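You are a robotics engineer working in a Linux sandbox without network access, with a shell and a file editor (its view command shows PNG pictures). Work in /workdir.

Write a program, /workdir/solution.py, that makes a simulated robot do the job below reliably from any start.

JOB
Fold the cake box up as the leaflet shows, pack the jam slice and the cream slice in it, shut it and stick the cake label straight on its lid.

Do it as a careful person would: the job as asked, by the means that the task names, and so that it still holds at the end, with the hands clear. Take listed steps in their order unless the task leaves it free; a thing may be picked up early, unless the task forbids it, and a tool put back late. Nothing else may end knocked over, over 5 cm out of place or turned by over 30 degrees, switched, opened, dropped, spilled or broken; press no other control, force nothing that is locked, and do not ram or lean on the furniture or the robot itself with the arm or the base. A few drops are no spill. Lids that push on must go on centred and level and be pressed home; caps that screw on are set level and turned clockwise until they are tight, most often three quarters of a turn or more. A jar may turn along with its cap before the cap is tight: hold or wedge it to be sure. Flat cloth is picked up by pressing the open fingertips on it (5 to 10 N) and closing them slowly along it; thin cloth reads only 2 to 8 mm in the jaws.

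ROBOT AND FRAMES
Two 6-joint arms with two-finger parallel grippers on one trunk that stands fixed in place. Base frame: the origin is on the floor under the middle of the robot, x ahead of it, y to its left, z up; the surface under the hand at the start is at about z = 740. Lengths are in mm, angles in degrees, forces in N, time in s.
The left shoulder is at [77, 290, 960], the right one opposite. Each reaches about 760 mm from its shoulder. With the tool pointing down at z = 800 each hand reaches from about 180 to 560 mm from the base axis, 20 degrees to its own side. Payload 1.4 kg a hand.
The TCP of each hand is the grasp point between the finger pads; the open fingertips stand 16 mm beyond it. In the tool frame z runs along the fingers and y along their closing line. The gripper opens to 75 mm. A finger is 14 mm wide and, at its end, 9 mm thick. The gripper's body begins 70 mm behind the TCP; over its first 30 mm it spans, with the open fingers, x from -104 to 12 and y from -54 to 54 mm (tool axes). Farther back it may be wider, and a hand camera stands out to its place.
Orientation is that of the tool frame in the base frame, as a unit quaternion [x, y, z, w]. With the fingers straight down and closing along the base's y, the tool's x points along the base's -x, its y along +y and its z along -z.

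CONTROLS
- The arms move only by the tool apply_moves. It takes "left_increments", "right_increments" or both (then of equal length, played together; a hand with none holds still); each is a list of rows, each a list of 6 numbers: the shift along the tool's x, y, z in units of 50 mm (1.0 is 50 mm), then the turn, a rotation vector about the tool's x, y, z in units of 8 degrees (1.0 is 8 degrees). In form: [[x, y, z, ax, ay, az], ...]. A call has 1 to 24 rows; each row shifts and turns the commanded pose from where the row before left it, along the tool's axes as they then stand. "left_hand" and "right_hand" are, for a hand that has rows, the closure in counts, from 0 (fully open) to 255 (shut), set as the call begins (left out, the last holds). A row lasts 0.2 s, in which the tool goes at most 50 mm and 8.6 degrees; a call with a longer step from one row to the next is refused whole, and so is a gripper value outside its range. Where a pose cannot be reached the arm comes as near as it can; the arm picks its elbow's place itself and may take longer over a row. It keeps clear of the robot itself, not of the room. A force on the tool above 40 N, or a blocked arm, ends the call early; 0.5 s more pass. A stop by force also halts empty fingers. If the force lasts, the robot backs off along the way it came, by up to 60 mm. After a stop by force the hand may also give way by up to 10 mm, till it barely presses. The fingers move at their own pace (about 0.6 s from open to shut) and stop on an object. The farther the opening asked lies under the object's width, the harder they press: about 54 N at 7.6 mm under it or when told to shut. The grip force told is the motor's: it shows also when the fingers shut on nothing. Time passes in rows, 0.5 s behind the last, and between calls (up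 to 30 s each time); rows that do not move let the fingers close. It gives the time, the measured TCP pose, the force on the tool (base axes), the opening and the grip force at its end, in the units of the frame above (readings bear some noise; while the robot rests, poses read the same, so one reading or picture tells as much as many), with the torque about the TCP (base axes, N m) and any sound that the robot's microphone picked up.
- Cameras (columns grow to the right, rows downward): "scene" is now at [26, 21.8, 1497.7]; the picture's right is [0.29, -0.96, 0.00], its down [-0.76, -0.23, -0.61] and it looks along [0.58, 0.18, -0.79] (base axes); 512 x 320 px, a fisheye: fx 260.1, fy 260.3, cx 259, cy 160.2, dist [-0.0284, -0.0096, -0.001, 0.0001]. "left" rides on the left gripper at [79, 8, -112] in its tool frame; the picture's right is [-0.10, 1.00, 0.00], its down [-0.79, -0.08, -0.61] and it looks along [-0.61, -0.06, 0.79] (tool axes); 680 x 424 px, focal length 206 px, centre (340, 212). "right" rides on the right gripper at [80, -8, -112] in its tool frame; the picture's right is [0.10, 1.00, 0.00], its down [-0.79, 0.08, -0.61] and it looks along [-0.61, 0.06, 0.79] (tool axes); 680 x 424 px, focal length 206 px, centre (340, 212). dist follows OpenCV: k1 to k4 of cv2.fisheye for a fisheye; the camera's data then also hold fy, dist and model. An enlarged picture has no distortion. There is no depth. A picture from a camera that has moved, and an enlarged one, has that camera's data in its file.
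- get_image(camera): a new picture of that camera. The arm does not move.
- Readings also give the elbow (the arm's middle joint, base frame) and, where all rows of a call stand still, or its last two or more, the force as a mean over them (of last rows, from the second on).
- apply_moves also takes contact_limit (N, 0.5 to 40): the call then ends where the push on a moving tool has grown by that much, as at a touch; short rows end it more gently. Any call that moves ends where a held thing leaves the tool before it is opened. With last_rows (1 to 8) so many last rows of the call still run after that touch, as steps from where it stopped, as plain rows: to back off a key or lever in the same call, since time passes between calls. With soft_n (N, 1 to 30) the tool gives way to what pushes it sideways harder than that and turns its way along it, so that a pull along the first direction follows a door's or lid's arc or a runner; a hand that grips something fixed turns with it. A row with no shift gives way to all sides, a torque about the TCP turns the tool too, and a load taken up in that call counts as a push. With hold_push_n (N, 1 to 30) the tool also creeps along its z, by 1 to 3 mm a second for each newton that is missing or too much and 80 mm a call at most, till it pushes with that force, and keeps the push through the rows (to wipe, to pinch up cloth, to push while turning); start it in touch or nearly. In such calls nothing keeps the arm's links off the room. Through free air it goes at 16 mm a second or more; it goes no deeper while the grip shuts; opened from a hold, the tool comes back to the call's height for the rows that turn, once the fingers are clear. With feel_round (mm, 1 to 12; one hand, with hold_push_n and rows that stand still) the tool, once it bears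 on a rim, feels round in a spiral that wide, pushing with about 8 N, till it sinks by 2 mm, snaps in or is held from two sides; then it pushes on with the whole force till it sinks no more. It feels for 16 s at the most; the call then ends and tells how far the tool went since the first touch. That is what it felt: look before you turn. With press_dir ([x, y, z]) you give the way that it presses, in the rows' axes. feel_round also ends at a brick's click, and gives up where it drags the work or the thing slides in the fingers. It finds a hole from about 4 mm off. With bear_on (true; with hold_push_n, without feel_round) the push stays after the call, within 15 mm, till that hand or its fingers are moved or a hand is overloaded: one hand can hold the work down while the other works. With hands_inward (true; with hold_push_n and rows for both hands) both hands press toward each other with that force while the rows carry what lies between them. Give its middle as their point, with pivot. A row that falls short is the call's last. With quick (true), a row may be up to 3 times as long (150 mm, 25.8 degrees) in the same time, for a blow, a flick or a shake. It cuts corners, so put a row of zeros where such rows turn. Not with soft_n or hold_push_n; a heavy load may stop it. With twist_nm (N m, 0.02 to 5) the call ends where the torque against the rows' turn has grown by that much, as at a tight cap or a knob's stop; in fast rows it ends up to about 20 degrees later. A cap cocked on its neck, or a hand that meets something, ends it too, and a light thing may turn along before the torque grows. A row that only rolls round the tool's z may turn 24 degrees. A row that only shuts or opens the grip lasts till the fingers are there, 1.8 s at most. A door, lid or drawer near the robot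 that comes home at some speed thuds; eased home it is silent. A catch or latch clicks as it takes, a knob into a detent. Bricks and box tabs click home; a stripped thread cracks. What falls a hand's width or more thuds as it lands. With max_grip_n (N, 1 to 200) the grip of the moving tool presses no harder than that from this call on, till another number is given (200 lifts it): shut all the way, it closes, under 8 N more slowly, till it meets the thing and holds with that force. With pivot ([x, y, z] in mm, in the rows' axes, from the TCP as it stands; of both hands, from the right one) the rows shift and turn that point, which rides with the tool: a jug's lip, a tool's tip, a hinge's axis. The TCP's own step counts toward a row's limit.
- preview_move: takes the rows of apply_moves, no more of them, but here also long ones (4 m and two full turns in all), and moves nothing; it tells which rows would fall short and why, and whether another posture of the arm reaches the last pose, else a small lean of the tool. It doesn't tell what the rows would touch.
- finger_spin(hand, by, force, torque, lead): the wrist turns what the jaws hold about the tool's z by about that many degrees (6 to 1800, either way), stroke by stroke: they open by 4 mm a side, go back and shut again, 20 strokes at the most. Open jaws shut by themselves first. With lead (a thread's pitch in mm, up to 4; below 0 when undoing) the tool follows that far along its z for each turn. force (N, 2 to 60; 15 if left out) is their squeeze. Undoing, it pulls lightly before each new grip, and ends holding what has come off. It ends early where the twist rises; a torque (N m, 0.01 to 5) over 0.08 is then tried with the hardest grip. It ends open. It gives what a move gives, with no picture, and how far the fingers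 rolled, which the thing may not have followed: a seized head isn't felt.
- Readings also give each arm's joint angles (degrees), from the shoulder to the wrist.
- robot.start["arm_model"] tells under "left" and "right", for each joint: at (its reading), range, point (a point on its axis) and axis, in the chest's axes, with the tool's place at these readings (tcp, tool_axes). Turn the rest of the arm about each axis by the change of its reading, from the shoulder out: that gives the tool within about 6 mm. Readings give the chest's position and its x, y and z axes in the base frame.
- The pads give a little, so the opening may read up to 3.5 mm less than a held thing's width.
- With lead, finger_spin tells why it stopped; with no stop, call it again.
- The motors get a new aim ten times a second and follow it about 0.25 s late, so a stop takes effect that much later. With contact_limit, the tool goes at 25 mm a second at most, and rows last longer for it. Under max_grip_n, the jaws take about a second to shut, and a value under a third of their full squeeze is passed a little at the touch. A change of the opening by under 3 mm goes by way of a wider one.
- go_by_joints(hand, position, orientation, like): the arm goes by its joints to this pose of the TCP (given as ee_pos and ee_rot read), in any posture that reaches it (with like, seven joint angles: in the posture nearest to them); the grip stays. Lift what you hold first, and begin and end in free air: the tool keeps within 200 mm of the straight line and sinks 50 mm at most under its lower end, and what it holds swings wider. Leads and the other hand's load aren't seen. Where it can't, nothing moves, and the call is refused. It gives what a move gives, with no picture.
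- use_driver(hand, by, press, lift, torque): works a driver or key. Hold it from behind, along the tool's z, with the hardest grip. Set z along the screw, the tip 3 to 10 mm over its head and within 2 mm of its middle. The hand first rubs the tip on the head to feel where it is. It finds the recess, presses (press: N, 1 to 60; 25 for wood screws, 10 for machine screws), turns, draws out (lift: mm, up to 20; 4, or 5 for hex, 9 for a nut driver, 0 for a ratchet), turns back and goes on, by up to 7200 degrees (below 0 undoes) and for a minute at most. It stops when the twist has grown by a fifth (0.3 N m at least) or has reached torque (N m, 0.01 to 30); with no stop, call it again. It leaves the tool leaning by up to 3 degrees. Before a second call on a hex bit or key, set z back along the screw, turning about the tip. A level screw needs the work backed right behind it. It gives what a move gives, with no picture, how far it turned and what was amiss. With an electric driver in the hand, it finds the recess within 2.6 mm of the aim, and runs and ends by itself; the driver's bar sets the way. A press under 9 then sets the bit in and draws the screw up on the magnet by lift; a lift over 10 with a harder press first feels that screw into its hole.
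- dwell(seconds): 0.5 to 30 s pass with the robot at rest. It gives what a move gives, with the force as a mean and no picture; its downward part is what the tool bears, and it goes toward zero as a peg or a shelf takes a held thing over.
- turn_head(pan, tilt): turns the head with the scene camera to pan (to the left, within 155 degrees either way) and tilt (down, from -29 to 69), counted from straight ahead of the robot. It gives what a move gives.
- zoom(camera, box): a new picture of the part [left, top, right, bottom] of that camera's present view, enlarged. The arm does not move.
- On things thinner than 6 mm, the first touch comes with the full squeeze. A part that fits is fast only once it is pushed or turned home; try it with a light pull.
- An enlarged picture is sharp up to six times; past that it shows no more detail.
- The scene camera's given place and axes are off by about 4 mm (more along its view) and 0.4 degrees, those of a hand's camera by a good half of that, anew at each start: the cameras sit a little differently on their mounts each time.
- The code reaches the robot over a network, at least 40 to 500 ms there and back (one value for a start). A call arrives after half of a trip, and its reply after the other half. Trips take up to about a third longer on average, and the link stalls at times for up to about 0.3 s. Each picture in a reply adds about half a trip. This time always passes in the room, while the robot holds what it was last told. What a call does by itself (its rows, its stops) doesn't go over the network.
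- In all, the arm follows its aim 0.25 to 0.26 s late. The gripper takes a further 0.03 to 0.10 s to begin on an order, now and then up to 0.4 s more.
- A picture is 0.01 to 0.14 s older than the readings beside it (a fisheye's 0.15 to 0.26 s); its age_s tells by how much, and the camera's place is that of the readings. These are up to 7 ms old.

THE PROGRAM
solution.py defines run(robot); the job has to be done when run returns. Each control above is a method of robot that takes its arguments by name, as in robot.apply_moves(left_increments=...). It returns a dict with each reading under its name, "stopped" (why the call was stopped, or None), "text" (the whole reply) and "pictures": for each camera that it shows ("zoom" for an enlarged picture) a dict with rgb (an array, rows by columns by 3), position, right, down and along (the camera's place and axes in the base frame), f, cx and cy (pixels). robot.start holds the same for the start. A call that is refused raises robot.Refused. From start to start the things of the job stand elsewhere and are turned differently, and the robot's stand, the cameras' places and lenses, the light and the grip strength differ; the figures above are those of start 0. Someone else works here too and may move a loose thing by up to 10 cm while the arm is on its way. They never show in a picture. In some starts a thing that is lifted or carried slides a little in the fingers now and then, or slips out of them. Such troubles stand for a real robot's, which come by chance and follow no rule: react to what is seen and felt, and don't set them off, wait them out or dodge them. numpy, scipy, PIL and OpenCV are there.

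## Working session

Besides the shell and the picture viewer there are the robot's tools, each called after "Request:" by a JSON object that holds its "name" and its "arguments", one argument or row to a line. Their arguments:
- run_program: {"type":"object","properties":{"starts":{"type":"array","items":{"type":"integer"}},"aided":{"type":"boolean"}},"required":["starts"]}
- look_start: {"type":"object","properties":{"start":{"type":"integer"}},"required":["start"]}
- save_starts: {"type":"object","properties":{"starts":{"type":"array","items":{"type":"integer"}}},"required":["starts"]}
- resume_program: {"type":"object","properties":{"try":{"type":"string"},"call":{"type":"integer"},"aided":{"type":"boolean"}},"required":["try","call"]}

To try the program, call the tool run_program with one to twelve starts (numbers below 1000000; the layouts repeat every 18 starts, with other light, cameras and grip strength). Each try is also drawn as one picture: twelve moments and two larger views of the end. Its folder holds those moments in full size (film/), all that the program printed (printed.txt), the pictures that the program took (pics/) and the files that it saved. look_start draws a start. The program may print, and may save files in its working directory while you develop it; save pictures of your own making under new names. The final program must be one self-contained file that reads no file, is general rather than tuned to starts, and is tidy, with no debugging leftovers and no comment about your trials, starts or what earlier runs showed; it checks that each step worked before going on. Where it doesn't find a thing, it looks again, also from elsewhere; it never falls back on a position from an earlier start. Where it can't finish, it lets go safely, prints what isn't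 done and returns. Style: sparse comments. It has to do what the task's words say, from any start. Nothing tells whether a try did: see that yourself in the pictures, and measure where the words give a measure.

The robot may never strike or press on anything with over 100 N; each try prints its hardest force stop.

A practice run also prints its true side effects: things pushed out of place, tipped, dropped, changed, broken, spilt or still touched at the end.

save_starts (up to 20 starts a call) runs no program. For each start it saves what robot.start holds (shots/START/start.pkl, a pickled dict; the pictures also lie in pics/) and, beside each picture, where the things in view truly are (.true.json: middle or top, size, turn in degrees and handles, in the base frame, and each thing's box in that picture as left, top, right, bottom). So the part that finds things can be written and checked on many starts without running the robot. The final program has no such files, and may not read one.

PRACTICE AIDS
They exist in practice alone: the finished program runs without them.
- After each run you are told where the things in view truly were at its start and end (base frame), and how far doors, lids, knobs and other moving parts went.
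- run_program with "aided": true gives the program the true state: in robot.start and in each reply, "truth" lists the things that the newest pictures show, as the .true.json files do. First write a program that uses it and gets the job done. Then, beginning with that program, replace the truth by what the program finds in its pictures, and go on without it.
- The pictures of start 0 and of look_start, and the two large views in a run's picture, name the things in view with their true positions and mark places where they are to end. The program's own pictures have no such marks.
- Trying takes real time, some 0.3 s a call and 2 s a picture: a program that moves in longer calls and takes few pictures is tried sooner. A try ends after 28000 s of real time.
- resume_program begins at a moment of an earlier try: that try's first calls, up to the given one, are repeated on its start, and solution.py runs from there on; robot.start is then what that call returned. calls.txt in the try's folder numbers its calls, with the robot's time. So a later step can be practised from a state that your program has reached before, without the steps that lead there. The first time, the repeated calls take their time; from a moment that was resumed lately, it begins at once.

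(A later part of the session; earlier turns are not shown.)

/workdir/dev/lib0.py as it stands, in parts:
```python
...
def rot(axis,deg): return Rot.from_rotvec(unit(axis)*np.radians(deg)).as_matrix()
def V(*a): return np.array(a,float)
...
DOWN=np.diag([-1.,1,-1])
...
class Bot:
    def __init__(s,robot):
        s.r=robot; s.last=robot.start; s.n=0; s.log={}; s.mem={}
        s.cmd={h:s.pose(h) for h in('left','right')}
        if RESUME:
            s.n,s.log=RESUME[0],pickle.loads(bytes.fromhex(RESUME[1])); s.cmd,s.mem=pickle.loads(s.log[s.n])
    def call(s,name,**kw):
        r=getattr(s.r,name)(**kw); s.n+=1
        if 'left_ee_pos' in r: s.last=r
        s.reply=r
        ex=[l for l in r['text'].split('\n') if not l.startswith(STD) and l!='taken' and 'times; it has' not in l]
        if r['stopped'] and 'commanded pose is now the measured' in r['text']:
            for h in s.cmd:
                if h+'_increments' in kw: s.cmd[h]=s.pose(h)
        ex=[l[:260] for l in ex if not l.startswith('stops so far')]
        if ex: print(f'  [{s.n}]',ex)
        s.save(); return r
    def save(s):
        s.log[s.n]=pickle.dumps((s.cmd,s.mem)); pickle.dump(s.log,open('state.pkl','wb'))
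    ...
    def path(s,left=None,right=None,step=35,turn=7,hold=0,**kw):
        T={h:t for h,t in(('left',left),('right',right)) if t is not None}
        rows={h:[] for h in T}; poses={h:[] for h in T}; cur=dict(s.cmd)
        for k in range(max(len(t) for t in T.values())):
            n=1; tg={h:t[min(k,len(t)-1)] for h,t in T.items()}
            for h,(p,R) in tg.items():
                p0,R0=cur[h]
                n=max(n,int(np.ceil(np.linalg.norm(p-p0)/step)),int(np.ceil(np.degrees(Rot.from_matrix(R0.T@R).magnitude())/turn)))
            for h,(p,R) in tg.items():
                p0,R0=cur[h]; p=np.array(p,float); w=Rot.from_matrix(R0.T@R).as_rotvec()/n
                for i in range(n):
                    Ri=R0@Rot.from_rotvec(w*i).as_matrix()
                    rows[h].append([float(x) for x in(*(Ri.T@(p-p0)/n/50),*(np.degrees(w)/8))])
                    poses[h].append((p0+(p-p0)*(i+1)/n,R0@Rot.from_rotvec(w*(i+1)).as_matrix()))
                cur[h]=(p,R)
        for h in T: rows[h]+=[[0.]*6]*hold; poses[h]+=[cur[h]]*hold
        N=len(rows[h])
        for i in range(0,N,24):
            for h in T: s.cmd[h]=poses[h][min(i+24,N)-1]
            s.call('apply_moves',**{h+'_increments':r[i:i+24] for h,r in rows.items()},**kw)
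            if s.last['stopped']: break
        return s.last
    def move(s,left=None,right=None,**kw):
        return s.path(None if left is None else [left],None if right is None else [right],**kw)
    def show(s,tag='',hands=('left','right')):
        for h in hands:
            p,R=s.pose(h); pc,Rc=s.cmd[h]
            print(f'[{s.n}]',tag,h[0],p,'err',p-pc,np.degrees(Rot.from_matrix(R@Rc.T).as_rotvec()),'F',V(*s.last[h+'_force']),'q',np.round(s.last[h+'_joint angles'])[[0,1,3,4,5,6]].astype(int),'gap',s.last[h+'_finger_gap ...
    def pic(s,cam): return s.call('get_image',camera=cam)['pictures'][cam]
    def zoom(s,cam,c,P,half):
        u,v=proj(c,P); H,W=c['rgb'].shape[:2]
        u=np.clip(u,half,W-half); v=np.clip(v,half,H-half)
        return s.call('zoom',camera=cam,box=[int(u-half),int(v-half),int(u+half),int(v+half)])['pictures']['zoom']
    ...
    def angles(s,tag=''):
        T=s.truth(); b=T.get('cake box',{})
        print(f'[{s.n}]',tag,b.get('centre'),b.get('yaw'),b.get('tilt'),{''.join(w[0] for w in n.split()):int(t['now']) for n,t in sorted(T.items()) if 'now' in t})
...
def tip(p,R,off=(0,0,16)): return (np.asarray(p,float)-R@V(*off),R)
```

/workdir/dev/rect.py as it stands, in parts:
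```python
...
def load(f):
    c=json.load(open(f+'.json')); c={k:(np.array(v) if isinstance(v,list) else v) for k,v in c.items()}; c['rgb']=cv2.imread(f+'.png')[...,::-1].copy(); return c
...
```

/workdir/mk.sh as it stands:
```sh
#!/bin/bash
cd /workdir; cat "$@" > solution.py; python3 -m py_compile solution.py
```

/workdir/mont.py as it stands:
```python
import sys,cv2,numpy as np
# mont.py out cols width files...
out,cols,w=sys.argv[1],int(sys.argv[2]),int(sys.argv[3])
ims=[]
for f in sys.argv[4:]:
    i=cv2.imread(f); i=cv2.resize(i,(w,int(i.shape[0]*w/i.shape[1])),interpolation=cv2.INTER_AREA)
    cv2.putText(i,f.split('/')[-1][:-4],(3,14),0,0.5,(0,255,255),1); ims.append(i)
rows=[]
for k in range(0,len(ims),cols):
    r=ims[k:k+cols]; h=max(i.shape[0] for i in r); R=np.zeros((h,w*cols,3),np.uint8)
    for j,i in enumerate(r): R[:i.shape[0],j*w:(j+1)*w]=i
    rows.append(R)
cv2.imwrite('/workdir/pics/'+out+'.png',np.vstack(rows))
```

View /workdir/pics/m.png

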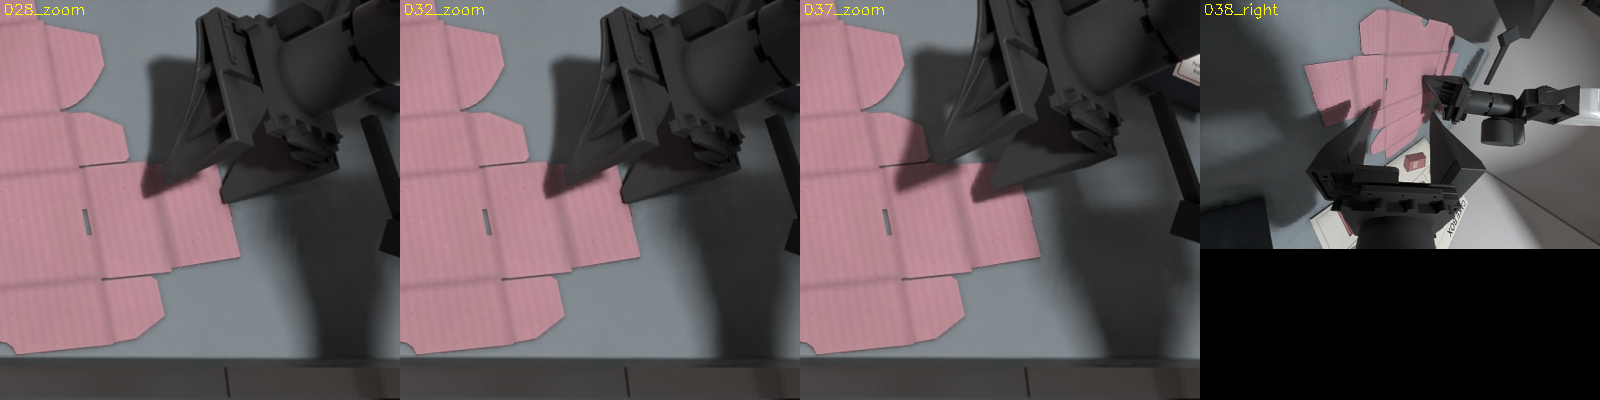

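```bash
cd /workdir; python3 - <<'E'
s=open('dev/lib0.py').read()
s=s.replace("""        s.save(); return r
""","""        s.hist.append((s.n,name,kw,dict(s.cmd),{k:v for k,v in r.items() if k not in('pictures',)},{k:{a:b for a,b in v.items() if a!='rgb'} for k,v in r.get('pictures',{}).items()}))
        pickle.dump(s.hist,open('hist.pkl','wb'))
        s.save(); return r
""").replace("s.log={}; s.mem={}","s.log={}; s.mem={}; s.hist=[]")
s+='''
JP=V([60,300,919],[80,300,960],[80,300,1224],[325,300,1284],[364.5,300,1210],[325,300,1174.7])
JA=V([0,0,-1],[0,1,0],[0,1,0],[0,1,0],[1,0,0],[0,0,1])
Q0=V(0,0,90,90,90,0); QLO=V(-148,-88,2,-88,2,-118); QHI=V(173,118,175,88,178,118)
def fk(h,q):
    m=V(1,1 if h=='left' else -1,1); pts=JP*m; ax=JA*(m if h=='left' else -m); p=V(281,300,1043.7)*m; R=DOWN
    for j in range(6):
        Q=rot(ax[j],q[j]-Q0[j]); o=pts[j].copy()
        pts[j:]=(pts[j:]-o)@Q.T+o; ax[j:]=ax[j:]@Q.T; p=Q@(p-o)+o; R=Q@R
    return p,R,np.vstack([np.cross(ax,p-pts).T,ax.T]),pts
def ik(h,p,R,q=None):
    q=V(10,35,90,50,90,10) if q is None else np.array(q,float)
    for _ in range(60):
        p0,R0,J,_=fk(h,q); e=np.r_[p-p0,200*Rot.from_matrix(R@R0.T).as_rotvec()]; J[3:]*=200
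        if np.abs(e).max()<.01: break
        d=np.degrees(np.linalg.solve(J.T@J+25*np.eye(6),J.T@e)); q=np.clip(q+d*min(1,20/np.abs(d).max()),QLO,QHI)
    return q,np.linalg.norm(e)
def joints(r,h): return np.delete(V(*r[h+'_joint angles']),2)
'''
open('dev/lib0.py','w').write(s)
E
cat > dev/e5.py <<'E'
def run(robot):
    b=Bot(robot)
    b.call('turn_head',pan=0,tilt=65)
    B=rot(Z,-83); O=V(313,-47,740); W=lambda u,v,z:O+B@V(u,v,z); Q=rot(Z,7)
    L=Q@DOWN; R=Q@rot(X,5)@DOWN; F=(0,-37.5,16)
    b.move(left=tip(W(-30,0,50),L),right=tip(W(205,20,50),R,F),left_hand=255,right_hand=0,hold=1)
    b.move(left=tip(W(-30,0,5),L),hold=1)
    b.move(left=b.cmd['left'],hold=10,hold_push_n=12,bear_on=True); b.show()
    for z in (10,5,0,-3):
        b.move(right=tip(W(205,20,z),R,F),hold=1); b.show(z,['right'])
    c=b.pic('scene'); b.angles()
    for u,z in ((195,-3),(185,-3),(175,-3),(175,2),(175,7),(172,12),(168,20),(160,30)):
        b.move(right=tip(W(u,20,z),R,F),step=5,hold=1); b.show((u,z),['right']); b.angles()
        if (u,z) in((175,-3),(175,7)):b.zoom('scene',c,W(170,0,20),45)
    b.zoom('scene',c,W(170,0,20),45); b.show()
    cr=b.pic('right')
E
./mk.sh dev/lib0.py dev/e5.py; cat > v.sh <<'E'
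#!/bin/bash
# v.sh n cols width [head lines]: montage of last n pictures of the last run
cd /workdir; R=$(ls -d runs/*|tail -1); head -${4:-0} $R/printed.txt; python3 mont.py m $2 $3 $(ls $R/pics/*.png | tail -$1); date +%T
E
chmod +x v.sh
```

```text
(no output)
```

Request:
{"name": "run_program", "arguments": {
  "starts": [2],
  "aided": true
}}

```text
start 2: the program ran to its end; ended at 23 s after 21 calls; force stops 0; side effects: bx box is still touched; picture: runs/009_start2/film.png
truly, at the start (base frame, mm): cake box middle [313.0, -47.0, 741.0], turned -83.0 degrees; jam slice middle [420.0, 278.0, 753.0], turned -59.0 degrees; cake box inside top [317.0, -47.0, 742.0], turned -83.0 degrees; cream slice middle [436.0, 150.0, 753.0], turned 60.0 degrees; cake label middle [436.0, -386.0, 815.0], turned -119.0 degrees; cake box left inner wall middle [293.0, 120.0, 741.0], turned to -0.0 degrees (shut 90.0, open 0.0); cake box left wall top middle [297.0, 92.0, 741.0], turned to -0.0 degrees (shut 90.0, open 0.0); cake box left outer wall middle [300.0, 64.0, 741.0], turned to -0.0 degrees (shut 90.0, open 0.0); cake box left back ear middle [371.0, 64.0, 741.0], turned to 0.0 degrees (shut 90.0, open 0.0); cake box left front ear middle [231.0, 47.0, 741.0], turned to -0.0 degrees (shut 90.0, open 0.0); cake box right outer wall middle [327.0, -158.0, 741.0], turned to -0.0 degrees (shut 90.0, open 0.0); cake box left lid wing middle [445.0, 66.0, 741.0], turned to 0.0 degrees (shut 90.0, open 0.0); cake box right front ear middle [256.0, -158.0, 741.0], turned to -0.0 degrees (shut 90.0, open 0.0); cake box right wall top middle [330.0, -186.0, 741.0], turned to -0.0 degrees (shut 90.0, open 0.0); cake box right back ear middle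 [395.0, -141.0, 741.0], turned to 0.0 degrees (shut 90.0, open 0.0); cake box front wall middle [242.0, -56.0, 741.0], turned to 0.0 degrees (shut 90.0, open 0.0)
truly, at the end (base frame, mm): cake box middle [313.0, -47.0, 741.0], turned -83.0 degrees; jam slice middle [420.0, 278.0, 753.0], turned -59.0 degrees; cake box inside top [317.0, -47.0, 742.0], turned -83.0 degrees; cream slice middle [436.0, 150.0, 753.0], turned 60.0 degrees; cake label middle [436.0, -386.0, 815.0], turned -119.0 degrees; cake box right wall top middle [330.0, -187.0, 741.0], turned to -0.0 degrees (shut 90.0, open 0.0); cake box right outer wall middle [327.0, -158.0, 741.0], turned to 0.0 degrees (shut 90.0, open 0.0); cake box right inner wall middle [334.0, -214.0, 741.0], turned to 0.1 degrees (shut 90.0, open 0.0); cake box right back ear middle [396.0, -141.0, 741.0], turned to 0.0 degrees (shut 90.0, open 0.0); cake box front wall middle [242.0, -56.0, 741.0], turned to 0.0 degrees (shut 90.0, open 0.0); cake box back wall middle [385.0, -39.0, 741.0], turned to 0.0 degrees (shut 90.0, open 0.0); cake box left outer wall middle [300.0, 64.0, 741.0], turned to 0.0 degrees (shut 90.0, open 0.0); cake box right front ear middle [256.0, -158.0, 741.0], turned to 0.0 degrees (shut 90.0, open 0.0); cake box left back ear middle [371.0, 63.0, 741.0], turned to 0.0 degrees (shut 90.0, open 0.0); cake box left front ear middle [231.0, 47.0, 741.0], turned to 0.0 degrees (shut 90.0, open 0.0); cake box left wall top middle [297.0, 92.0, 741.0], turned to -0.0 degrees (shut 90.0, open 0.0)
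truly, parts that move: cake box left inner wall turns from 90 (shut) to 0 (open) degrees: -0 at the start, -0 to -0 on the way, -0 at the end; cake box left wall top turns from 90 (shut) to 0 (open) degrees: -0 at the start, -0 to -0 on the way, -0 at the end; cake box left outer wall turns from 90 (shut) to 0 (open) degrees: -0 at the start, -0 to -0 on the way, 0 at the end; cake box left back ear turns from 90 (shut) to 0 (open) degrees: 0 at the start, 0 to 0 on the way, 0 at the end; cake box left front ear turns from 90 (shut) to 0 (open) degrees: -0 at the start, -0 to -0 on the way, 0 at the end; cake box right outer wall turns from 90 (shut) to 0 (open) degrees: -0 at the start, -0 to 1.8 on the way, 0 at the end; cake box left lid wing turns from 90 (shut) to 0 (open) degrees: 0 at the start, 0 to 0 on the way, 0 at the end; cake box right front ear turns from 90 (shut) to 0 (open) degrees: -0 at the start, -0 to -0 on the way, 0 at the end
ow': 0, 'rwt': 0}
[10] (195, -3) r [ 353.6 -206.4  759.3] err [ 1.4 -4.   3.1] [-0.7 -0.2  0.1] F [-0.8 -1.5  1.2] q [ 14  35 114  31  86   7] gap 75.1
[10]  [313.0, -47.0, 741.0] -83.0 0 {'bw': 0, 'fw': 0, 'lbe': 0, 'lfe': 0, 'low': 0, 'lwt': 0, 'rbe': 0, 'rfe': 0, 'riw': 0, 'row': 0, 'rwt': 0}
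[11] (185, -3) r [ 351.6 -199.1  759. ] err [ 0.6 -6.6  2.8] [-1.5 -0.3  0.3] F [-2.  -2.6  3.1] q [ 16  35 114  31  86   9] gap 75.1
[11]  [313.0, -47.0, 741.0] -83.0 0 {'bw': 0, 'fw': 0, 'lbe': 0, 'lfe': 0, 'low': 0, 'lwt': 0, 'rbe': 0, 'rfe': 0, 'riw': 0, 'row': 0, 'rwt': 0}
[12] (175, -3) r [ 351.6 -197.9  757.4] err [  1.8 -15.3   1.2] [-3.3 -0.4  0.2] F [-1.8 -5.1  1.8] q [ 17  35 114  31  88  10] gap 75.1
[12]  [313.0, -47.0, 741.0] -83.0 0 {'bw': 0, 'fw': 0, 'lbe': 0, 'lfe': 0, 'low': 0, 'lwt': 0, 'rbe': 0, 'rfe': 0, 'riw': 0, 'row': 0, 'rwt': 0}
[14] (175, 2) r [ 351.7 -197.8  758.5] err [  1.9 -15.2  -2.7] [-3.3 -0.3  0.2] F [-0.8 -4.  -0.6] q [ 17  35 113  31  88  10] gap 75.1
[14]  [313.0, -47.0, 741.0] -83.0 0 {'bw': 0, 'fw': 0, 'lbe': 0, 'lfe': 0, 'low': 0, 'lwt': 0, 'rbe': 0, 'rfe': 0, 'riw': 0, 'row': 0, 'rwt': 0}
[15] (175, 7) r [ 351.4 -198.   761.2] err [  1.6 -15.4  -5. ] [-3.3 -0.3  0.3] F [ 0.2 -4.3 -0.8] q [ 17  35 113  32  88  10] gap 75.1
[15]  [313.0, -47.0, 741.0] -83.0 0 {'bw': 0, 'fw': 0, 'lbe': 0, 'lfe': 0, 'low': 0, 'lwt': 0, 'rbe': 0, 'rfe': 0, 'riw': 0, 'row': 1, 'rwt': 0}
[17] (172, 12) r [ 351.5 -197.   767.4] err [  2.1 -17.4  -3.8] [-3.7 -0.2  0.3] F [ 0.6 -4.  -0.9] q [ 17  34 113  33  89  10] gap 75.1
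[17]  [313.0, -47.0, 741.0] -83.0 0 {'bw': 0, 'fw': 0, 'lbe': 0, 'lfe': 0, 'low': 0, 'lwt': 0, 'rbe': 0, 'rfe': 0, 'riw': 3, 'row': 1, 'rwt': 3}
[18] (168, 20) r [ 348.1 -179.6  775.6] err [-0.8 -4.  -3.6] [-1.1  0.2  0.4] F [ 0.4 -0.1 -1. ] q [ 19  33 112  34  86  12] gap 75.1
[18]  [313.0, -47.0, 741.0] -83.0 0 {'bw': 0, 'fw': 0, 'lbe': 0, 'lfe': 0, 'low': 0, 'lwt': 0, 'rbe': 0, 'rfe': 0, 'riw': 0, 'row': 0, 'rwt': 0}
[19] (160, 30) r [ 348.3 -171.9  786.4] err [ 0.3 -4.2 -2.8] [-1.  -0.   0.1] F [-2.5 -1.  -0.9] q [ 20  32 111  36  86  13] gap 75.1
[19]  [313.0, -47.0, 741.0] -83.0 0 {'bw': 0, 'fw': 0, 'lbe': 0, 'lfe': 0, 'low': 0, 'lwt': 0, 'rbe': 0, 'rfe': 0, 'riw': 0, 'row': 0, 'rwt': 0}
[20]  l [309.7 -17.9 758.4] err [ 0.4 -0.7 -2.6] [-0.5  0.3 -0.1] F [-1.   3.6 14.6] q [47 48 89 43 89 54] gap 0.0
[20]  r [ 348.3 -171.9  786.4] err [ 0.3 -4.2 -2.8] [-1.  -0.   0.1] F [-2.5 -1.  -0.9] q [ 20  32 111  36  86  13] gap 75.1
```

```bash
cd /workdir; ./v.sh 4 4 400 8
```

```text
[4]  l [309.9 -17.6 758.6] err [ 0.6 -0.4 -2.4] [-0.5  0.1 -0.1] F [-2.7  4.  11.9] q [47 48 89 43 90 54] gap 0.0
[4]  r [ 354.4 -211.8  812. ] err [0.9 0.5 2.8] [-0.3 -0.3 -0.1] F [ 0.3 -0.3  1.3] q [ 13  27 111  41  85   6] gap 75.1
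[5] 10 r [ 355.1 -211.4  772.1] err [1.6 0.9 2.9] [-0.3 -0.2 -0.1] F [-0.7 -0.2  1.5] q [ 13  32 114  33  85   6] gap 75.1
[6] 5 r [ 354.7 -212.3  766.4] err [1.2 0.  2.2] [-0.3 -0.1 -0.1] F [-0.4  0.2  0.2] q [ 13  34 114  32  85   6] gap 75.1
[7] 0 r [ 354.9 -211.7  762.3] err [1.4 0.6 3.1] [-0.3 -0.2 -0. ] F [ 0.3 -1.   1.4] q [ 13  34 114  31  85   6] gap 75.1
[8] -3 r [ 355.  -212.   759.5] err [1.5 0.3 3.3] [-0.3 -0.1 -0.1] F [-0.3  0.7  2.3] q [ 13  34 114  31  85   6] gap 75.1
[9]  [313.0, -47.0, 741.0] -83.0 0 {'bw': 0, 'fw': 0, 'lbe': 0, 'lfe': 0, 'low': 0, 'lwt': 0, 'rbe': 0, 'rfe': 0, 'riw': 0, 'row': 0, 'rwt': 0}
[10] (195, -3) r [ 353.6 -206.4  759.3] err [ 1.4 -4.   3.1] [-0.7 -0.2  0.1] F [-0.8 -1.5  1.2] q [ 14  35 114  31  86   7] gap 75.1
10:55:33
```

View /workdir/pics/m.png

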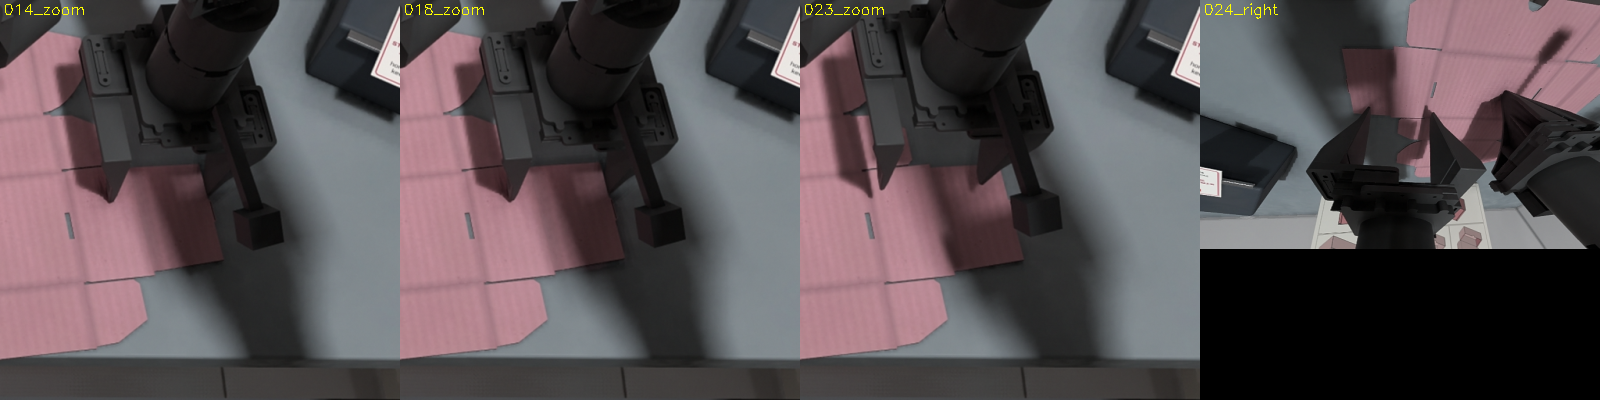

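```bash
cd /workdir
cat > dev/e6.py <<'E'
def run(robot):
    b=Bot(robot)
    b.call('turn_head',pan=0,tilt=65)
    B=rot(Z,-92); O=V(346,-60,740); W=lambda u,v,z:O+B@V(u,v,z)
    L=rot(X,-15)@DOWN; R=rot(Y,-45)@rot(Z,90)@DOWN
    b.move(left=tip(W(-50,20,60),L),right=tip(W(50,-120,60),R),left_hand=255,right_hand=255,hold=1); b.show()
    b.move(left=tip(W(-50,20,5),L),right=tip(W(50,-115,-15),R),hold=1)
    b.move(left=b.cmd['left'],hold=10,hold_push_n=12,bear_on=True,press_dir=list(L.T@-Z)); b.show()
    c=b.pic('scene'); b.angles()
    b.move(right=tip(W(50,-88,-15),R),step=8)
    def arc(a,r=36): a=np.radians(a); return tip(W(50,-46-r*np.cos(a),r*np.sin(a)),R)
    for top in (20,45,70,90,110,130):
        b.path(right=[arc(a) for a in np.arange(top-20,top+1,10)],step=10,hold=2); b.show(top,['right']); b.angles()
        if top==90: b.zoom('scene',c,W(0,0,20),60)
        b.path(right=[arc(a) for a in np.arange(top-10,max(top-80,-11),-10)],step=10,hold=3); b.angles('rel')
    b.call('dwell',seconds=10); b.angles('10s')
    b.zoom('scene',c,W(0,0,20),60); b.show()
E
./mk.sh dev/lib0.py dev/e6.py
```

```text
(no output)
```

Request:
{"name": "run_program", "arguments": {
  "starts": [8],
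  "aided": true
}}

```text
start 8: the program ran to its end; ended at 49 s after 21 calls; force stops 0; side effects: bx box is still touched; picture: runs/010_start8/film.png
truly, at the start (base frame, mm): cake box middle [346.0, -60.0, 741.0], turned -92.0 degrees; jam slice middle [418.0, 227.0, 753.0], turned 145.0 degrees; cake box inside top [350.0, -60.0, 742.0], turned -92.0 degrees; cream slice middle [318.0, 160.0, 755.0], turned 158.0 degrees; cake label middle [471.0, -385.0, 815.0], turned -67.0 degrees; cake box right outer wall middle [341.0, -172.0, 741.0], turned to -0.0 degrees (shut 90.0, open 0.0); cake box right wall top middle [340.0, -200.0, 741.0], turned to -0.0 degrees (shut 90.0, open 0.0); cake box right back ear middle [412.0, -165.0, 741.0], turned to 0.0 degrees (shut 90.0, open 0.0); cake box right inner wall middle [339.0, -227.0, 741.0], turned to -0.0 degrees (shut 90.0, open 0.0); cake box right front ear middle [272.0, -160.0, 741.0], turned to -0.0 degrees (shut 90.0, open 0.0); cake box back wall middle [418.0, -62.0, 741.0], turned to -0.0 degrees (shut 90.0, open 0.0); cake box right lid wing middle [486.0, -161.0, 741.0], turned to 0.0 degrees (shut 90.0, open 0.0); cake box front wall middle [274.0, -57.0, 741.0], turned to -0.0 degrees (shut 90.0, open 0.0); cake box lid middle [488.0, -65.0, 741.0], turned to -0.0 degrees (shut 90.0, open 0.0); cake box left front ear middle [279.0, 46.0, 741.0], turned to -0.0 degrees (shut 90.0, open 0.0); cake box left wall top middle [351.0, 81.0, 741.0], turned to -0.0 degrees (shut 90.0, open 0.0)
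truly, at the end (base frame, mm): cake box middle [346.0, -60.0, 741.0], turned -92.0 degrees; jam slice middle [418.0, 227.0, 753.0], turned 145.0 degrees; cake box inside top [350.0, -60.0, 742.0], turned -92.0 degrees; cream slice middle [318.0, 160.0, 755.0], turned 158.0 degrees; cake label middle [471.0, -385.0, 815.0], turned -67.0 degrees; cake box left outer wall middle [350.0, 52.0, 741.0], turned to 0.0 degrees (shut 90.0, open 0.0); cake box left wall top middle [351.0, 81.0, 741.0], turned to -0.0 degrees (shut 90.0, open 0.0); cake box left front ear middle [279.0, 46.0, 741.0], turned to 0.0 degrees (shut 90.0, open 0.0); cake box left back ear middle [420.0, 41.0, 741.0], turned to 0.0 degrees (shut 90.0, open 0.0); cake box left inner wall middle [352.0, 108.0, 741.0], turned to -0.0 degrees (shut 90.0, open 0.0); cake box front wall middle [274.0, -57.0, 741.0], turned to 0.0 degrees (shut 90.0, open 0.0); cake box back wall middle [418.0, -62.0, 741.0], turned to 0.0 degrees (shut 90.0, open 0.0); cake box right front ear middle [272.0, -160.0, 741.0], turned to -0.0 degrees (shut 90.0, open 0.0); cake box right outer wall middle [341.0, -172.0, 741.0], turned to -0.0 degrees (shut 90.0, open 0.0); cake box right wall top middle [340.0, -200.0, 741.0], turned to -0.0 degrees (shut 90.0, open 0.0); cake box right inner wall middle [339.0, -227.0, 741.0], turned to -0.0 degrees (shut 90.0, open 0.0)
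truly, parts that move: cake box right outer wall turns from 90 (shut) to 0 (open) degrees: -0 at the start, -0 to -0 on the way, -0 at the end; cake box right wall top turns from 90 (shut) to 0 (open) degrees: -0 at the start, -0 to -0 on the way, -0 at the end; cake box right back ear turns from 90 (shut) to 0 (open) degrees: 0 at the start, 0 to 0 on the way, 0 at the end; cake box right inner wall turns from 90 (shut) to 0 (open) degrees: -0 at the start, -0 to -0 on the way, -0 at the end; cake box right front ear turns from 90 (shut) to 0 (open) degrees: -0 at the start, -0 to -0 on the way, -0 at the end; cake box back wall turns from 90 (shut) to 0 (open) degrees: -0 at the start, -0 to -0 on the way, 0 at the end; cake box right lid wing turns from 90 (shut) to 0 (open) degrees: 0 at the start, 0 to 0 on the way, 0 at the end; cake box front wall turns from 90 (shut) to 0 (open) degrees: -0 at the start, -0 to -0 on the way, 0 at the end
.2  846.5] err [ 28.6 -29.7  69.7] [  8.2   8.2 -20.1] F [-0.5  0.  -1. ] q [ 56   8 136  20 123 -16] gap 0.0
[9]  [346.0, -60.0, 741.0] -92.0 0 {'bw': 0, 'fw': 0, 'lbe': 0, 'lfe': 0, 'liw': 0, 'llw': 0, 'low': 0, 'lwt': 0, 'rfe': 0, 'row': 0, 'rwt': 0}
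[10] rel [346.0, -60.0, 741.0] -92.0 0 {'bw': 0, 'fw': 0, 'lbe': 0, 'lfe': 0, 'liw': 0, 'low': 0, 'lwt': 0, 'rfe': 0, 'riw': 0, 'row': 0, 'rwt': 0}
[11] 70 r [ 303.4 -144.4  852. ] err [ 28.7 -36.5  66.9] [  8.    8.3 -20.1] F [-0.7  1.  -1.1] q [ 53   8 136  20 122 -19] gap 0.0
[11]  [346.0, -60.0, 741.0] -92.0 0 {'bw': 0, 'fw': 0, 'lbe': 0, 'lfe': 0, 'liw': 0, 'low': 0, 'lwt': 0, 'rfe': 0, 'riw': 0, 'row': 0, 'rwt': 0}
[12] rel [346.0, -60.0, 741.0] -92.0 0 {'bw': 0, 'fw': 0, 'lbe': 0, 'lfe': 0, 'liw': 0, 'low': 0, 'lwt': 0, 'rfe': 0, 'riw': 0, 'row': 0, 'rwt': 0}
[13] 90 r [ 313.5 -149.4  851.3] err [ 26.5 -41.   64. ] [  7.8   8.5 -20.1] F [-0.6  0.4  0.1] q [ 51   8 135  18 121 -22] gap 0.0
[13]  [346.0, -60.0, 741.0] -92.0 0 {'bw': 0, 'fw': 0, 'lbe': 0, 'lfe': 0, 'liw': 0, 'low': 0, 'lwt': 0, 'rfe': 0, 'riw': 0, 'row': 0, 'rwt': 0}
[15] rel [346.0, -60.0, 741.0] -92.0 0 {'bw': 0, 'fw': 0, 'lbe': 0, 'lfe': 0, 'liw': 0, 'low': 0, 'lwt': 0, 'rfe': 0, 'riw': 0, 'row': 0, 'rwt': 0}
[16] 110 r [ 325.  -152.9  849.7] err [ 25.7 -44.1  64.6] [  8.3   8.1 -20.1] F [-0.8 -1.   0.7] q [ 48   9 135  16 121 -24] gap 0.0
[16]  [346.0, -60.0, 741.0] -92.0 0 {'bw': 0, 'fw': 0, 'lbe': 0, 'lfe': 0, 'liw': 0, 'low': 0, 'lwt': 0, 'rfe': 0, 'riw': 0, 'row': 0, 'rwt': 0}
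[17] rel [346.0, -60.0, 741.0] -92.0 0 {'bw': 0, 'fw': 0, 'lbe': 0, 'lfe': 0, 'liw': 0, 'llw': 0, 'low': 0, 'lwt': 0, 'rfe': 0, 'row': 0, 'rwt': 0}
[18] 130 r [ 333.7 -154.9  841.5] err [ 23.6 -45.7  62.6] [  8.2   8.2 -20. ] F [-3.1 -2.9  2.4] q [ 47  11 135  13 120 -26] gap 0.0
[18]  [346.0, -60.0, 741.0] -92.0 0 {'bw': 0, 'fw': 0, 'lbe': 0, 'lfe': 0, 'liw': 0, 'low': 0, 'lwt': 0, 'rfe': 0, 'riw': 0, 'row': 0, 'rwt': 0}
[19] rel [346.0, -60.0, 741.0] -92.0 0 {'bw': 0, 'fw': 0, 'lbe': 0, 'lfe': 0, 'liw': 0, 'low': 0, 'lwt': 0, 'rfe': 0, 'riw': 0, 'row': 0, 'rwt': 0}
[20] 10s [346.0, -60.0, 741.0] -92.0 0 {'bw': 0, 'fw': 0, 'lbe': 0, 'lfe': 0, 'liw': 0, 'low': 0, 'lwt': 0, 'rfe': 0, 'riw': 0, 'row': 0, 'rwt': 0}
[21]  l [346.7  15.1 756.7] err [-21.   21.7  -3.8] [ 2.9 -0.2  0.4] F [-0.6  1.   3.4] q [37 45 97 31 81 38] gap 0.2
[21]  r [ 299.9 -138.3  851. ] err [ 30.9 -30.6  68.5] [  8.6   8.3 -19.8] F [ 0.8 -0.6  0.1] q [ 54   8 135  20 122 -18] gap 0.0
```

```bash
cd /workdir; ./v.sh 3 3 500 14 | cut -c1-200
```

```text
  [2] ["right hand out of reach, approached as far as the arm can: row 12 (row 12: the arm would meet the robot's body; short by 9.0 mm and 4.0 degrees)"]
[2]  l [343.1  13.1 858.1] err [-24.6  19.7  42.6] [3.5 0.  0.3] F [-6.5  4.1  0.3] q [38 34 90 50 81 39] gap 0.2
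[2]  r [ 249.4 -118.7  847.3] err [ 36.4 -12.9  36. ] [  8.7   8.3 -20.2] F [1.  2.1 0.8] q [ 66   8 135  27 125  -4] gap 0.0
  [3] ["right hand out of reach, approached as far as the arm can: row 2 (row 2: the arm would meet the robot's body; short by 19.0 mm and 0.0 degrees)"]
[4]  l [346.9  15.  767.3] err [-20.8  21.6   6.8] [ 3.3 -0.4  0.4] F [-4.1  3.1  2.4] q [37 43 97 33 81 38] gap 0.2
[4]  r [ 246.5 -115.7  814.9] err [28.5 -9.7 78.6] [  8.5   8.5 -20.1] F [ 0.6 -0.2  1.4] q [ 66  14 137  19 125  -4] gap 0.0
[5]  [346.0, -60.0, 741.0] -92.0 0 {'bw': 0, 'fw': 0, 'lbe': 0, 'lfe': 0, 'liw': 0, 'llw': 0, 'low': 0, 'lwt': 0, 'rfe': 0, 'row': 0, 'rwt': 0}
[7] 20 r [ 281.6 -132.7  834.7] err [ 28.4 -25.5  71.1] [  8.2   8.1 -20.1] F [-0.5  0.  -1.6] q [ 58  10 137  19 124 -13] gap 0.0
[7]  [346.0, -60.0, 741.0] -92.0 0 {'bw': 0, 'fw': 0, 'lbe': 0, 'lfe': 0, 'liw': 0, 'low': 0, 'lwt': 0, 'rfe': 0, 'riw': 0, 'row': 0, 'rwt': 0}
[8] rel [346.0, -60.0, 741.0] -92.0 0 {'bw': 0, 'fw': 0, 'lbe': 0, 'lfe': 0, 'liw': 0, 'low': 0, 'lwt': 0, 'rfe': 0, 'riw': 0, 'row': 0, 'rwt': 0}
[9] 45 r [ 290.1 -137.2  846.5] err [ 28.6 -29.7  69.7] [  8.2   8.2 -20.1] F [-0.5  0.  -1. ] q [ 56   8 136  20 123 -16] gap 0.0
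[9]  [346.0, -60.0, 741.0] -92.0 0 {'bw': 0, 'fw': 0, 'lbe': 0, 'lfe': 0, 'liw': 0, 'llw': 0, 'low': 0, 'lwt': 0, 'rfe': 0, 'row': 0, 'rwt': 0}
[10] rel [346.0, -60.0, 741.0] -92.0 0 {'bw': 0, 'fw': 0, 'lbe': 0, 'lfe': 0, 'liw': 0, 'low': 0, 'lwt': 0, 'rfe': 0, 'riw': 0, 'row': 0, 'rwt': 0}
[11] 70 r [ 303.4 -144.4  852. ] err [ 28.7 -36.5  66.9] [  8.    8.3 -20.1] F [-0.7  1.  -1.1] q [ 53   8 136  20 122 -19] gap 0.0
10:58:15
```

View /workdir/pics/m.png

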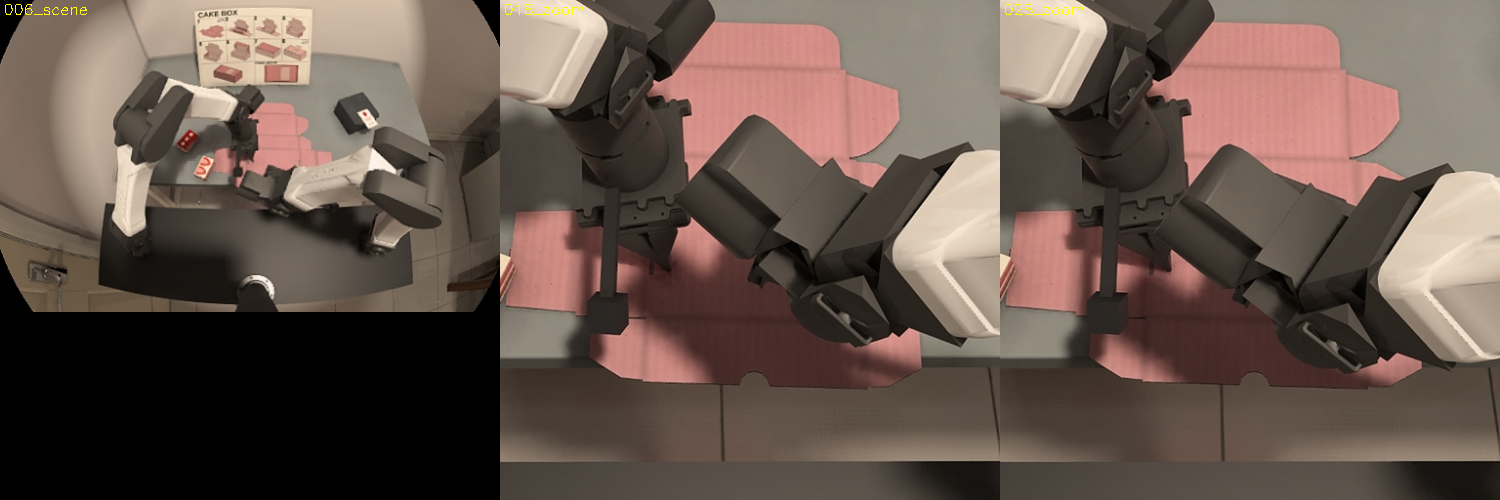

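```bash
cd /workdir
python3 - <<'E'
s=open('dev/lib0.py').read()
s=s.replace("if r['stopped'] and 'commanded pose is now the measured' in r['text']:","if 'commanded pose is now the measured' in r['text'] or 'out of reach' in r['text']:")
s=s.replace("            if s.last['stopped']: break","            if s.last['stopped'] or 'out of reach' in s.last['text']: break")
open('dev/lib0.py','w').write(s)
E
python3 - <<'E'
import sys; sys.path.insert(0,'dev')
from lib0 import *
print(fk('right',[66,8,135,27,125,-4])[3]); print(fk('right',[32,37,62,81,90,32])[3])
import pickle,glob
for h in('left','right'):
  A=[];Bv=[]
  for n,name,kw,cmd,r,p in pickle.load(open(glob.glob('runs/009*/hist.pkl')[0],'rb')):
    if name!='apply_moves' or n<9: continue
    q=joints(r,h); p,R,J,_=fk(h,q); qc,e=ik(h,*cmd[h],q)
    tau=J.T@np.r_[V(*r[h+'_force'])/1000,r[h+'_moment']]
    if h=='right' or n>18: print(h,n,'fk err',p-r[h+'_ee_pos'],'dq',q-qc,'tau',np.array2string(tau,precision=2))
E
cat > dev/e6.py <<'E'
def run(robot):
    b=Bot(robot)
    b.call('turn_head',pan=0,tilt=65)
    B=rot(Z,-92); O=V(346,-60,740); W=lambda u,v,z:O+B@V(u,v,z)
    L=rot(X,-10)@DOWN; R=rot(X,20)@rot(Y,-15)@rot(Z,90)@DOWN; F=(0,37.5,16)
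    b.move(left=tip(W(-70,20,60),L),right=tip(W(65,-112,60),R,F),left_hand=255,right_hand=0,hold=1); b.show()
    b.move(left=tip(W(-70,20,5),L),right=tip(W(65,-112,-12),R,F),hold=1)
    b.move(left=b.cmd['left'],hold=10,hold_push_n=12,bear_on=True,press_dir=list(L.T@-Z)); b.show()
    c=b.pic('scene'); b.angles()
    b.move(right=tip(W(65,-88,-12),R,F),step=8)
    def arc(a,r=36): a=np.radians(a); return tip(W(65,-46-r*np.cos(a),r*np.sin(a)),R,F)
    for top in (20,45,70,90,110,130):
        b.path(right=[arc(a) for a in np.arange(top-20,top+1,10)],step=10,hold=2); b.show(top,['right']); b.angles()
        if top==90: b.zoom('scene',c,W(0,0,20),60)
        b.path(right=[arc(a) for a in np.arange(top-10,max(top-80,-11),-10)],step=10,hold=3); b.angles('rel')
    b.call('dwell',seconds=10); b.angles('10s')
    b.zoom('scene',c,W(0,0,20),60); b.show()
E
./mk.sh dev/lib0.py dev/e6.py
```

```text
[[  60.  -300.   919. ]
 [  68.1 -281.7  960. ]
 [  83.1 -248.2 1221.4]
 [ 162.5  -69.7 1061.9]
 [ 183.6  -22.4  995.9]
 [ 188.3  -61.6  960.5]]
[[  60.  -300.   919. ]
 [  77.  -289.4  960. ]
 [ 211.7 -205.2 1170.8]
 [ 424.9  -72.  1191.8]
 [ 458.4  -51.1 1117.8]
 [ 424.9  -72.  1082.5]]
left 19 fk err [-0.1 -0.   0.1] dq [-0.2  0.4 -0.  -0.5 -0.6 -0.3] tau [-0.6  -4.88 -1.43  1.21 -0.19 -0.14]
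right 10 fk err [-0.3 -0.3 -0.1] dq [-0.3 -0.5 -0.2  0.7  0.9 -0.4] tau [-0.34 -0.06  0.37  0.38  0.24 -0.08]
right 11 fk err [0.4 0.3 0.1] dq [-0.3 -0.6 -0.   0.7  1.4 -0.7] tau [-0.49 -0.41  0.63  0.72  0.3  -0.17]
right 12 fk err [-0.1  0.  -0.1] dq [-0.9 -0.3  0.1  0.9  3.2 -1.2] tau [-1.27  0.05  1.02  0.77  0.71 -0.24]
right 14 fk err [-0.1 -0.1  0.1] dq [-0.9  0.4  0.   0.4  3.2 -1.2] tau [-1.03  0.49  0.81  0.36  0.6  -0.22]
right 15 fk err [-0.1  0.   0.1] dq [-0.9  0.7  0.1  0.   3.2 -1.2] tau [-1.22  0.36  0.47  0.14  0.75 -0.24]
right 17 fk err [0.2 0.4 0.1] dq [-1.   0.6 -0.   0.3  3.6 -1.4] tau [-1.17  0.29  0.29  0.02  0.71 -0.24]
right 18 fk err [0.  0.1 0.4] dq [-0.   0.5  0.1 -0.   1.  -0.5] tau [-0.04  0.19 -0.03 -0.16  0.16 -0.05]
right 19 fk err [0.2 0.1 0.1] dq [-0.2  0.4 -0.  -0.1  1.  -0.2] tau [ 0.05  0.67  1.15  0.54  0.11 -0.06]
```

Request:
{"name": "run_program", "arguments": {
  "starts": [8],
  "aided": true
}}

```text
start 8: the program ran to its end; ended at 50 s after 21 calls; force stops 0; side effects: bx box is still touched; picture: runs/011_start8/film.png
truly, at the start (base frame, mm): cake box middle [346.0, -60.0, 741.0], turned -92.0 degrees; jam slice middle [418.0, 227.0, 753.0], turned 145.0 degrees; cake box inside top [350.0, -60.0, 742.0], turned -92.0 degrees; cream slice middle [318.0, 160.0, 755.0], turned 158.0 degrees; cake label middle [471.0, -385.0, 815.0], turned -67.0 degrees; cake box right outer wall middle [341.0, -172.0, 741.0], turned to -0.0 degrees (shut 90.0, open 0.0); cake box right wall top middle [340.0, -200.0, 741.0], turned to -0.0 degrees (shut 90.0, open 0.0); cake box right back ear middle [412.0, -165.0, 741.0], turned to 0.0 degrees (shut 90.0, open 0.0); cake box right inner wall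 middle [339.0, -227.0, 741.0], turned to -0.0 degrees (shut 90.0, open 0.0); cake box right front ear middle [272.0, -160.0, 741.0], turned to -0.0 degrees (shut 90.0, open 0.0); cake box back wall middle [418.0, -62.0, 741.0], turned to -0.0 degrees (shut 90.0, open 0.0); cake box right lid wing middle [486.0, -161.0, 741.0], turned to 0.0 degrees (shut 90.0, open 0.0); cake box front wall middle [274.0, -57.0, 741.0], turned to -0.0 degrees (shut 90.0, open 0.0); cake box lid middle [488.0, -65.0, 741.0], turned to -0.0 degrees (shut 90.0, open 0.0); cake box left front ear middle [279.0, 46.0, 741.0], turned to -0.0 degrees (shut 90.0, open 0.0); cake box left wall top middle [351.0, 81.0, 741.0], turned to -0.0 degrees (shut 90.0, open 0.0)
truly, at the end (base frame, mm): cake box middle [350.0, -63.0, 741.0], turned -90.0 degrees; jam slice middle [418.0, 227.0, 753.0], turned 145.0 degrees; cake box inside top [354.0, -63.0, 742.0], turned -90.0 degrees; cream slice middle [316.0, 158.0, 755.0], turned 154.0 degrees; cake label middle [471.0, -385.0, 815.0], turned -67.0 degrees; cake box left outer wall middle [349.0, 49.0, 741.0], turned to 0.1 degrees (shut 90.0, open 0.0); cake box left back ear middle [420.0, 40.0, 741.0], turned to 0.1 degrees (shut 90.0, open 0.0); cake box right front ear middle [281.0, -167.0, 741.0], turned to 0.2 degrees (shut 90.0, open 0.0); cake box left wall top middle [349.0, 77.0, 741.0], turned to -0.1 degrees (shut 90.0, open 0.0); cake box right outer wall middle [351.0, -175.0, 741.0], turned to 0.2 degrees (shut 90.0, open 0.0); cake box back wall middle [422.0, -63.0, 741.0], turned to 0.1 degrees (shut 90.0, open 0.0); cake box front wall middle [279.0, -64.0, 741.0], turned to -0.0 degrees (shut 90.0, open 0.0); cake box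 right wall top middle [351.0, -204.0, 741.0], turned to -0.0 degrees (shut 90.0, open 0.0); cake box left front ear middle [279.0, 39.0, 741.0], turned to 0.2 degrees (shut 90.0, open 0.0); cake box left inner wall middle [349.0, 105.0, 741.0], turned to -0.1 degrees (shut 90.0, open 0.0); cake box right inner wall middle [351.0, -231.0, 741.0], turned to -0.0 degrees (shut 90.0, open 0.0)
truly, parts that move: cake box right outer wall turns from 90 (shut) to 0 (open) degrees: -0 at the start, -0 to 0.2 on the way, 0.2 at the end; cake box right wall top turns from 90 (shut) to 0 (open) degrees: -0 at the start, -0 to -0 on the way, -0 at the end; cake box right back ear turns from 90 (shut) to 0 (open) degrees: 0 at the start, 0 to 0 on the way, 0 at the end; cake box right inner wall turns from 90 (shut) to 0 (open) degrees: -0 at the start, -0 to -0 on the way, -0 at the end; cake box right front ear turns from 90 (shut) to 0 (open) degrees: -0 at the start, -0 to 0.2 on the way, 0.2 at the end; cake box back wall turns from 90 (shut) to 0 (open) degrees: -0 at the start, -0 to 0.1 on the way, 0.1 at the end; cake box right lid wing turns from 90 (shut) to 0 (open) degrees: 0 at the start, 0 to 0 on the way, 0 at the end; cake box front wall turns from 90 (shut) to 0 (open) degrees: -0 at the start, -0.7 to 1.2 on the way, -0 at the end
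 0, 'rwt': 0}
[9] 45 r [ 303.2 -131.6  787.8] err [-1.2 -0.5 -1.3] [-0.3  0.3 -0.2] F [-1.   0.5 -1.4] q [ 38  10 145   1  84 -48] gap 75.1
[9]  [350.0, -62.0, 741.0] -90.0 0 {'bw': 0, 'fw': 0, 'lbe': 0, 'lfe': 0, 'liw': 0, 'low': 0, 'lwt': 0, 'rfe': 0, 'riw': 0, 'row': 0, 'rwt': 0}
[10] rel [350.0, -62.0, 741.0] -90.0 0 {'bw': 0, 'fw': 0, 'lbe': 0, 'lfe': 0, 'liw': 0, 'low': 0, 'lwt': 0, 'rfe': 0, 'riw': 0, 'row': 0, 'rwt': 0}
[11] 70 r [ 317.8 -131.8  797.2] err [ 0.3 -0.3 -0.3] [-0.3  0.1 -0.2] F [-0.6 -0.4 -0.7] q [ 36  10 142   4  84 -50] gap 75.1
[11]  [350.0, -63.0, 741.0] -90.0 0 {'bw': 0, 'fw': 0, 'lbe': 0, 'lfe': 0, 'liw': 0, 'low': 0, 'lwt': 0, 'rfe': 0, 'riw': 0, 'row': 0, 'rwt': 0}
[12] rel [350.0, -63.0, 741.0] -90.0 0 {'bw': 0, 'fw': 0, 'lbe': 0, 'lfe': 0, 'liw': 0, 'low': 0, 'lwt': 0, 'rfe': 0, 'riw': 0, 'row': 0, 'rwt': 0}
[13] 90 r [ 330.2 -131.5  800.3] err [0.4 0.5 0.7] [-0.  -0.2 -0.2] F [-0.7 -0.2 -0.4] q [ 34  12 140   5  83 -51] gap 75.1
[13]  [350.0, -63.0, 741.0] -90.0 0 {'bw': 0, 'fw': 0, 'lbe': 0, 'lfe': 0, 'liw': 0, 'low': 0, 'lwt': 0, 'rbe': 0, 'rfe': 0, 'row': 0, 'rwt': 0}
[15] rel [350.0, -63.0, 741.0] -90.0 0 {'bw': 0, 'fw': 0, 'lbe': 0, 'lfe': 0, 'liw': 0, 'low': 0, 'lwt': 0, 'rfe': 0, 'riw': 0, 'row': 0, 'rwt': 0}
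[16] 110 r [ 341.2 -133.6  796.3] err [-0.9 -1.2 -1.2] [-0.2  0.  -0.3] F [-1.2  0.1  0.3] q [ 33  14 137   5  82 -53] gap 75.1
[16]  [350.0, -63.0, 741.0] -90.0 0 {'bw': 0, 'fw': 0, 'lbe': 0, 'lfe': 0, 'liw': 0, 'low': 0, 'lwt': 0, 'rbe': 0, 'rfe': 0, 'row': 0, 'rwt': 0}
[17] rel [350.0, -63.0, 741.0] -90.0 0 {'bw': 0, 'fw': 0, 'lbe': 0, 'lfe': 0, 'liw': 0, 'low': 0, 'lwt': 0, 'rfe': 0, 'riw': 0, 'row': 0, 'rwt': 0}
[18] 130 r [ 349.5 -134.   790.7] err [-3.5 -1.2 -0.5] [-0.3  0.3 -0.2] F [-1.5 -0.2  0.4] q [ 32  16 136   5  82 -54] gap 75.1
[18]  [350.0, -63.0, 741.0] -90.0 0 {'bw': 0, 'lbe': 0, 'lfe': 0, 'liw': 0, 'low': 0, 'lwt': 0, 'rbe': 0, 'rfe': 0, 'riw': 0, 'row': 0, 'rwt': 0}
[19] rel [350.0, -63.0, 741.0] -90.0 0 {'bw': 0, 'fw': 0, 'lbe': 0, 'lfe': 0, 'liw': 0, 'low': 0, 'lwt': 0, 'rfe': 0, 'riw': 0, 'row': 0, 'rwt': 0}
[20] 10s [350.0, -63.0, 741.0] -90.0 0 {'bw': 0, 'fw': 0, 'lbe': 0, 'lfe': 0, 'liw': 0, 'low': 0, 'lwt': 0, 'rfe': 0, 'riw': 0, 'row': 0, 'rwt': 0}
[21]  l [370.9   6.  754.9] err [ 2.5 -6.  -5.9] [-1.8  0.7  0.3] F [-2.1  3.3 14.6] q [36 50 87 36 80 37] gap 0.2
[21]  r [ 310.  -131.3  793.3] err [-1.9  0.  -1.5] [-0.2  0.6  0.1] F [ 0.9  1.  -0.7] q [ 37  10 143   3  83 -49] gap 75.1
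```

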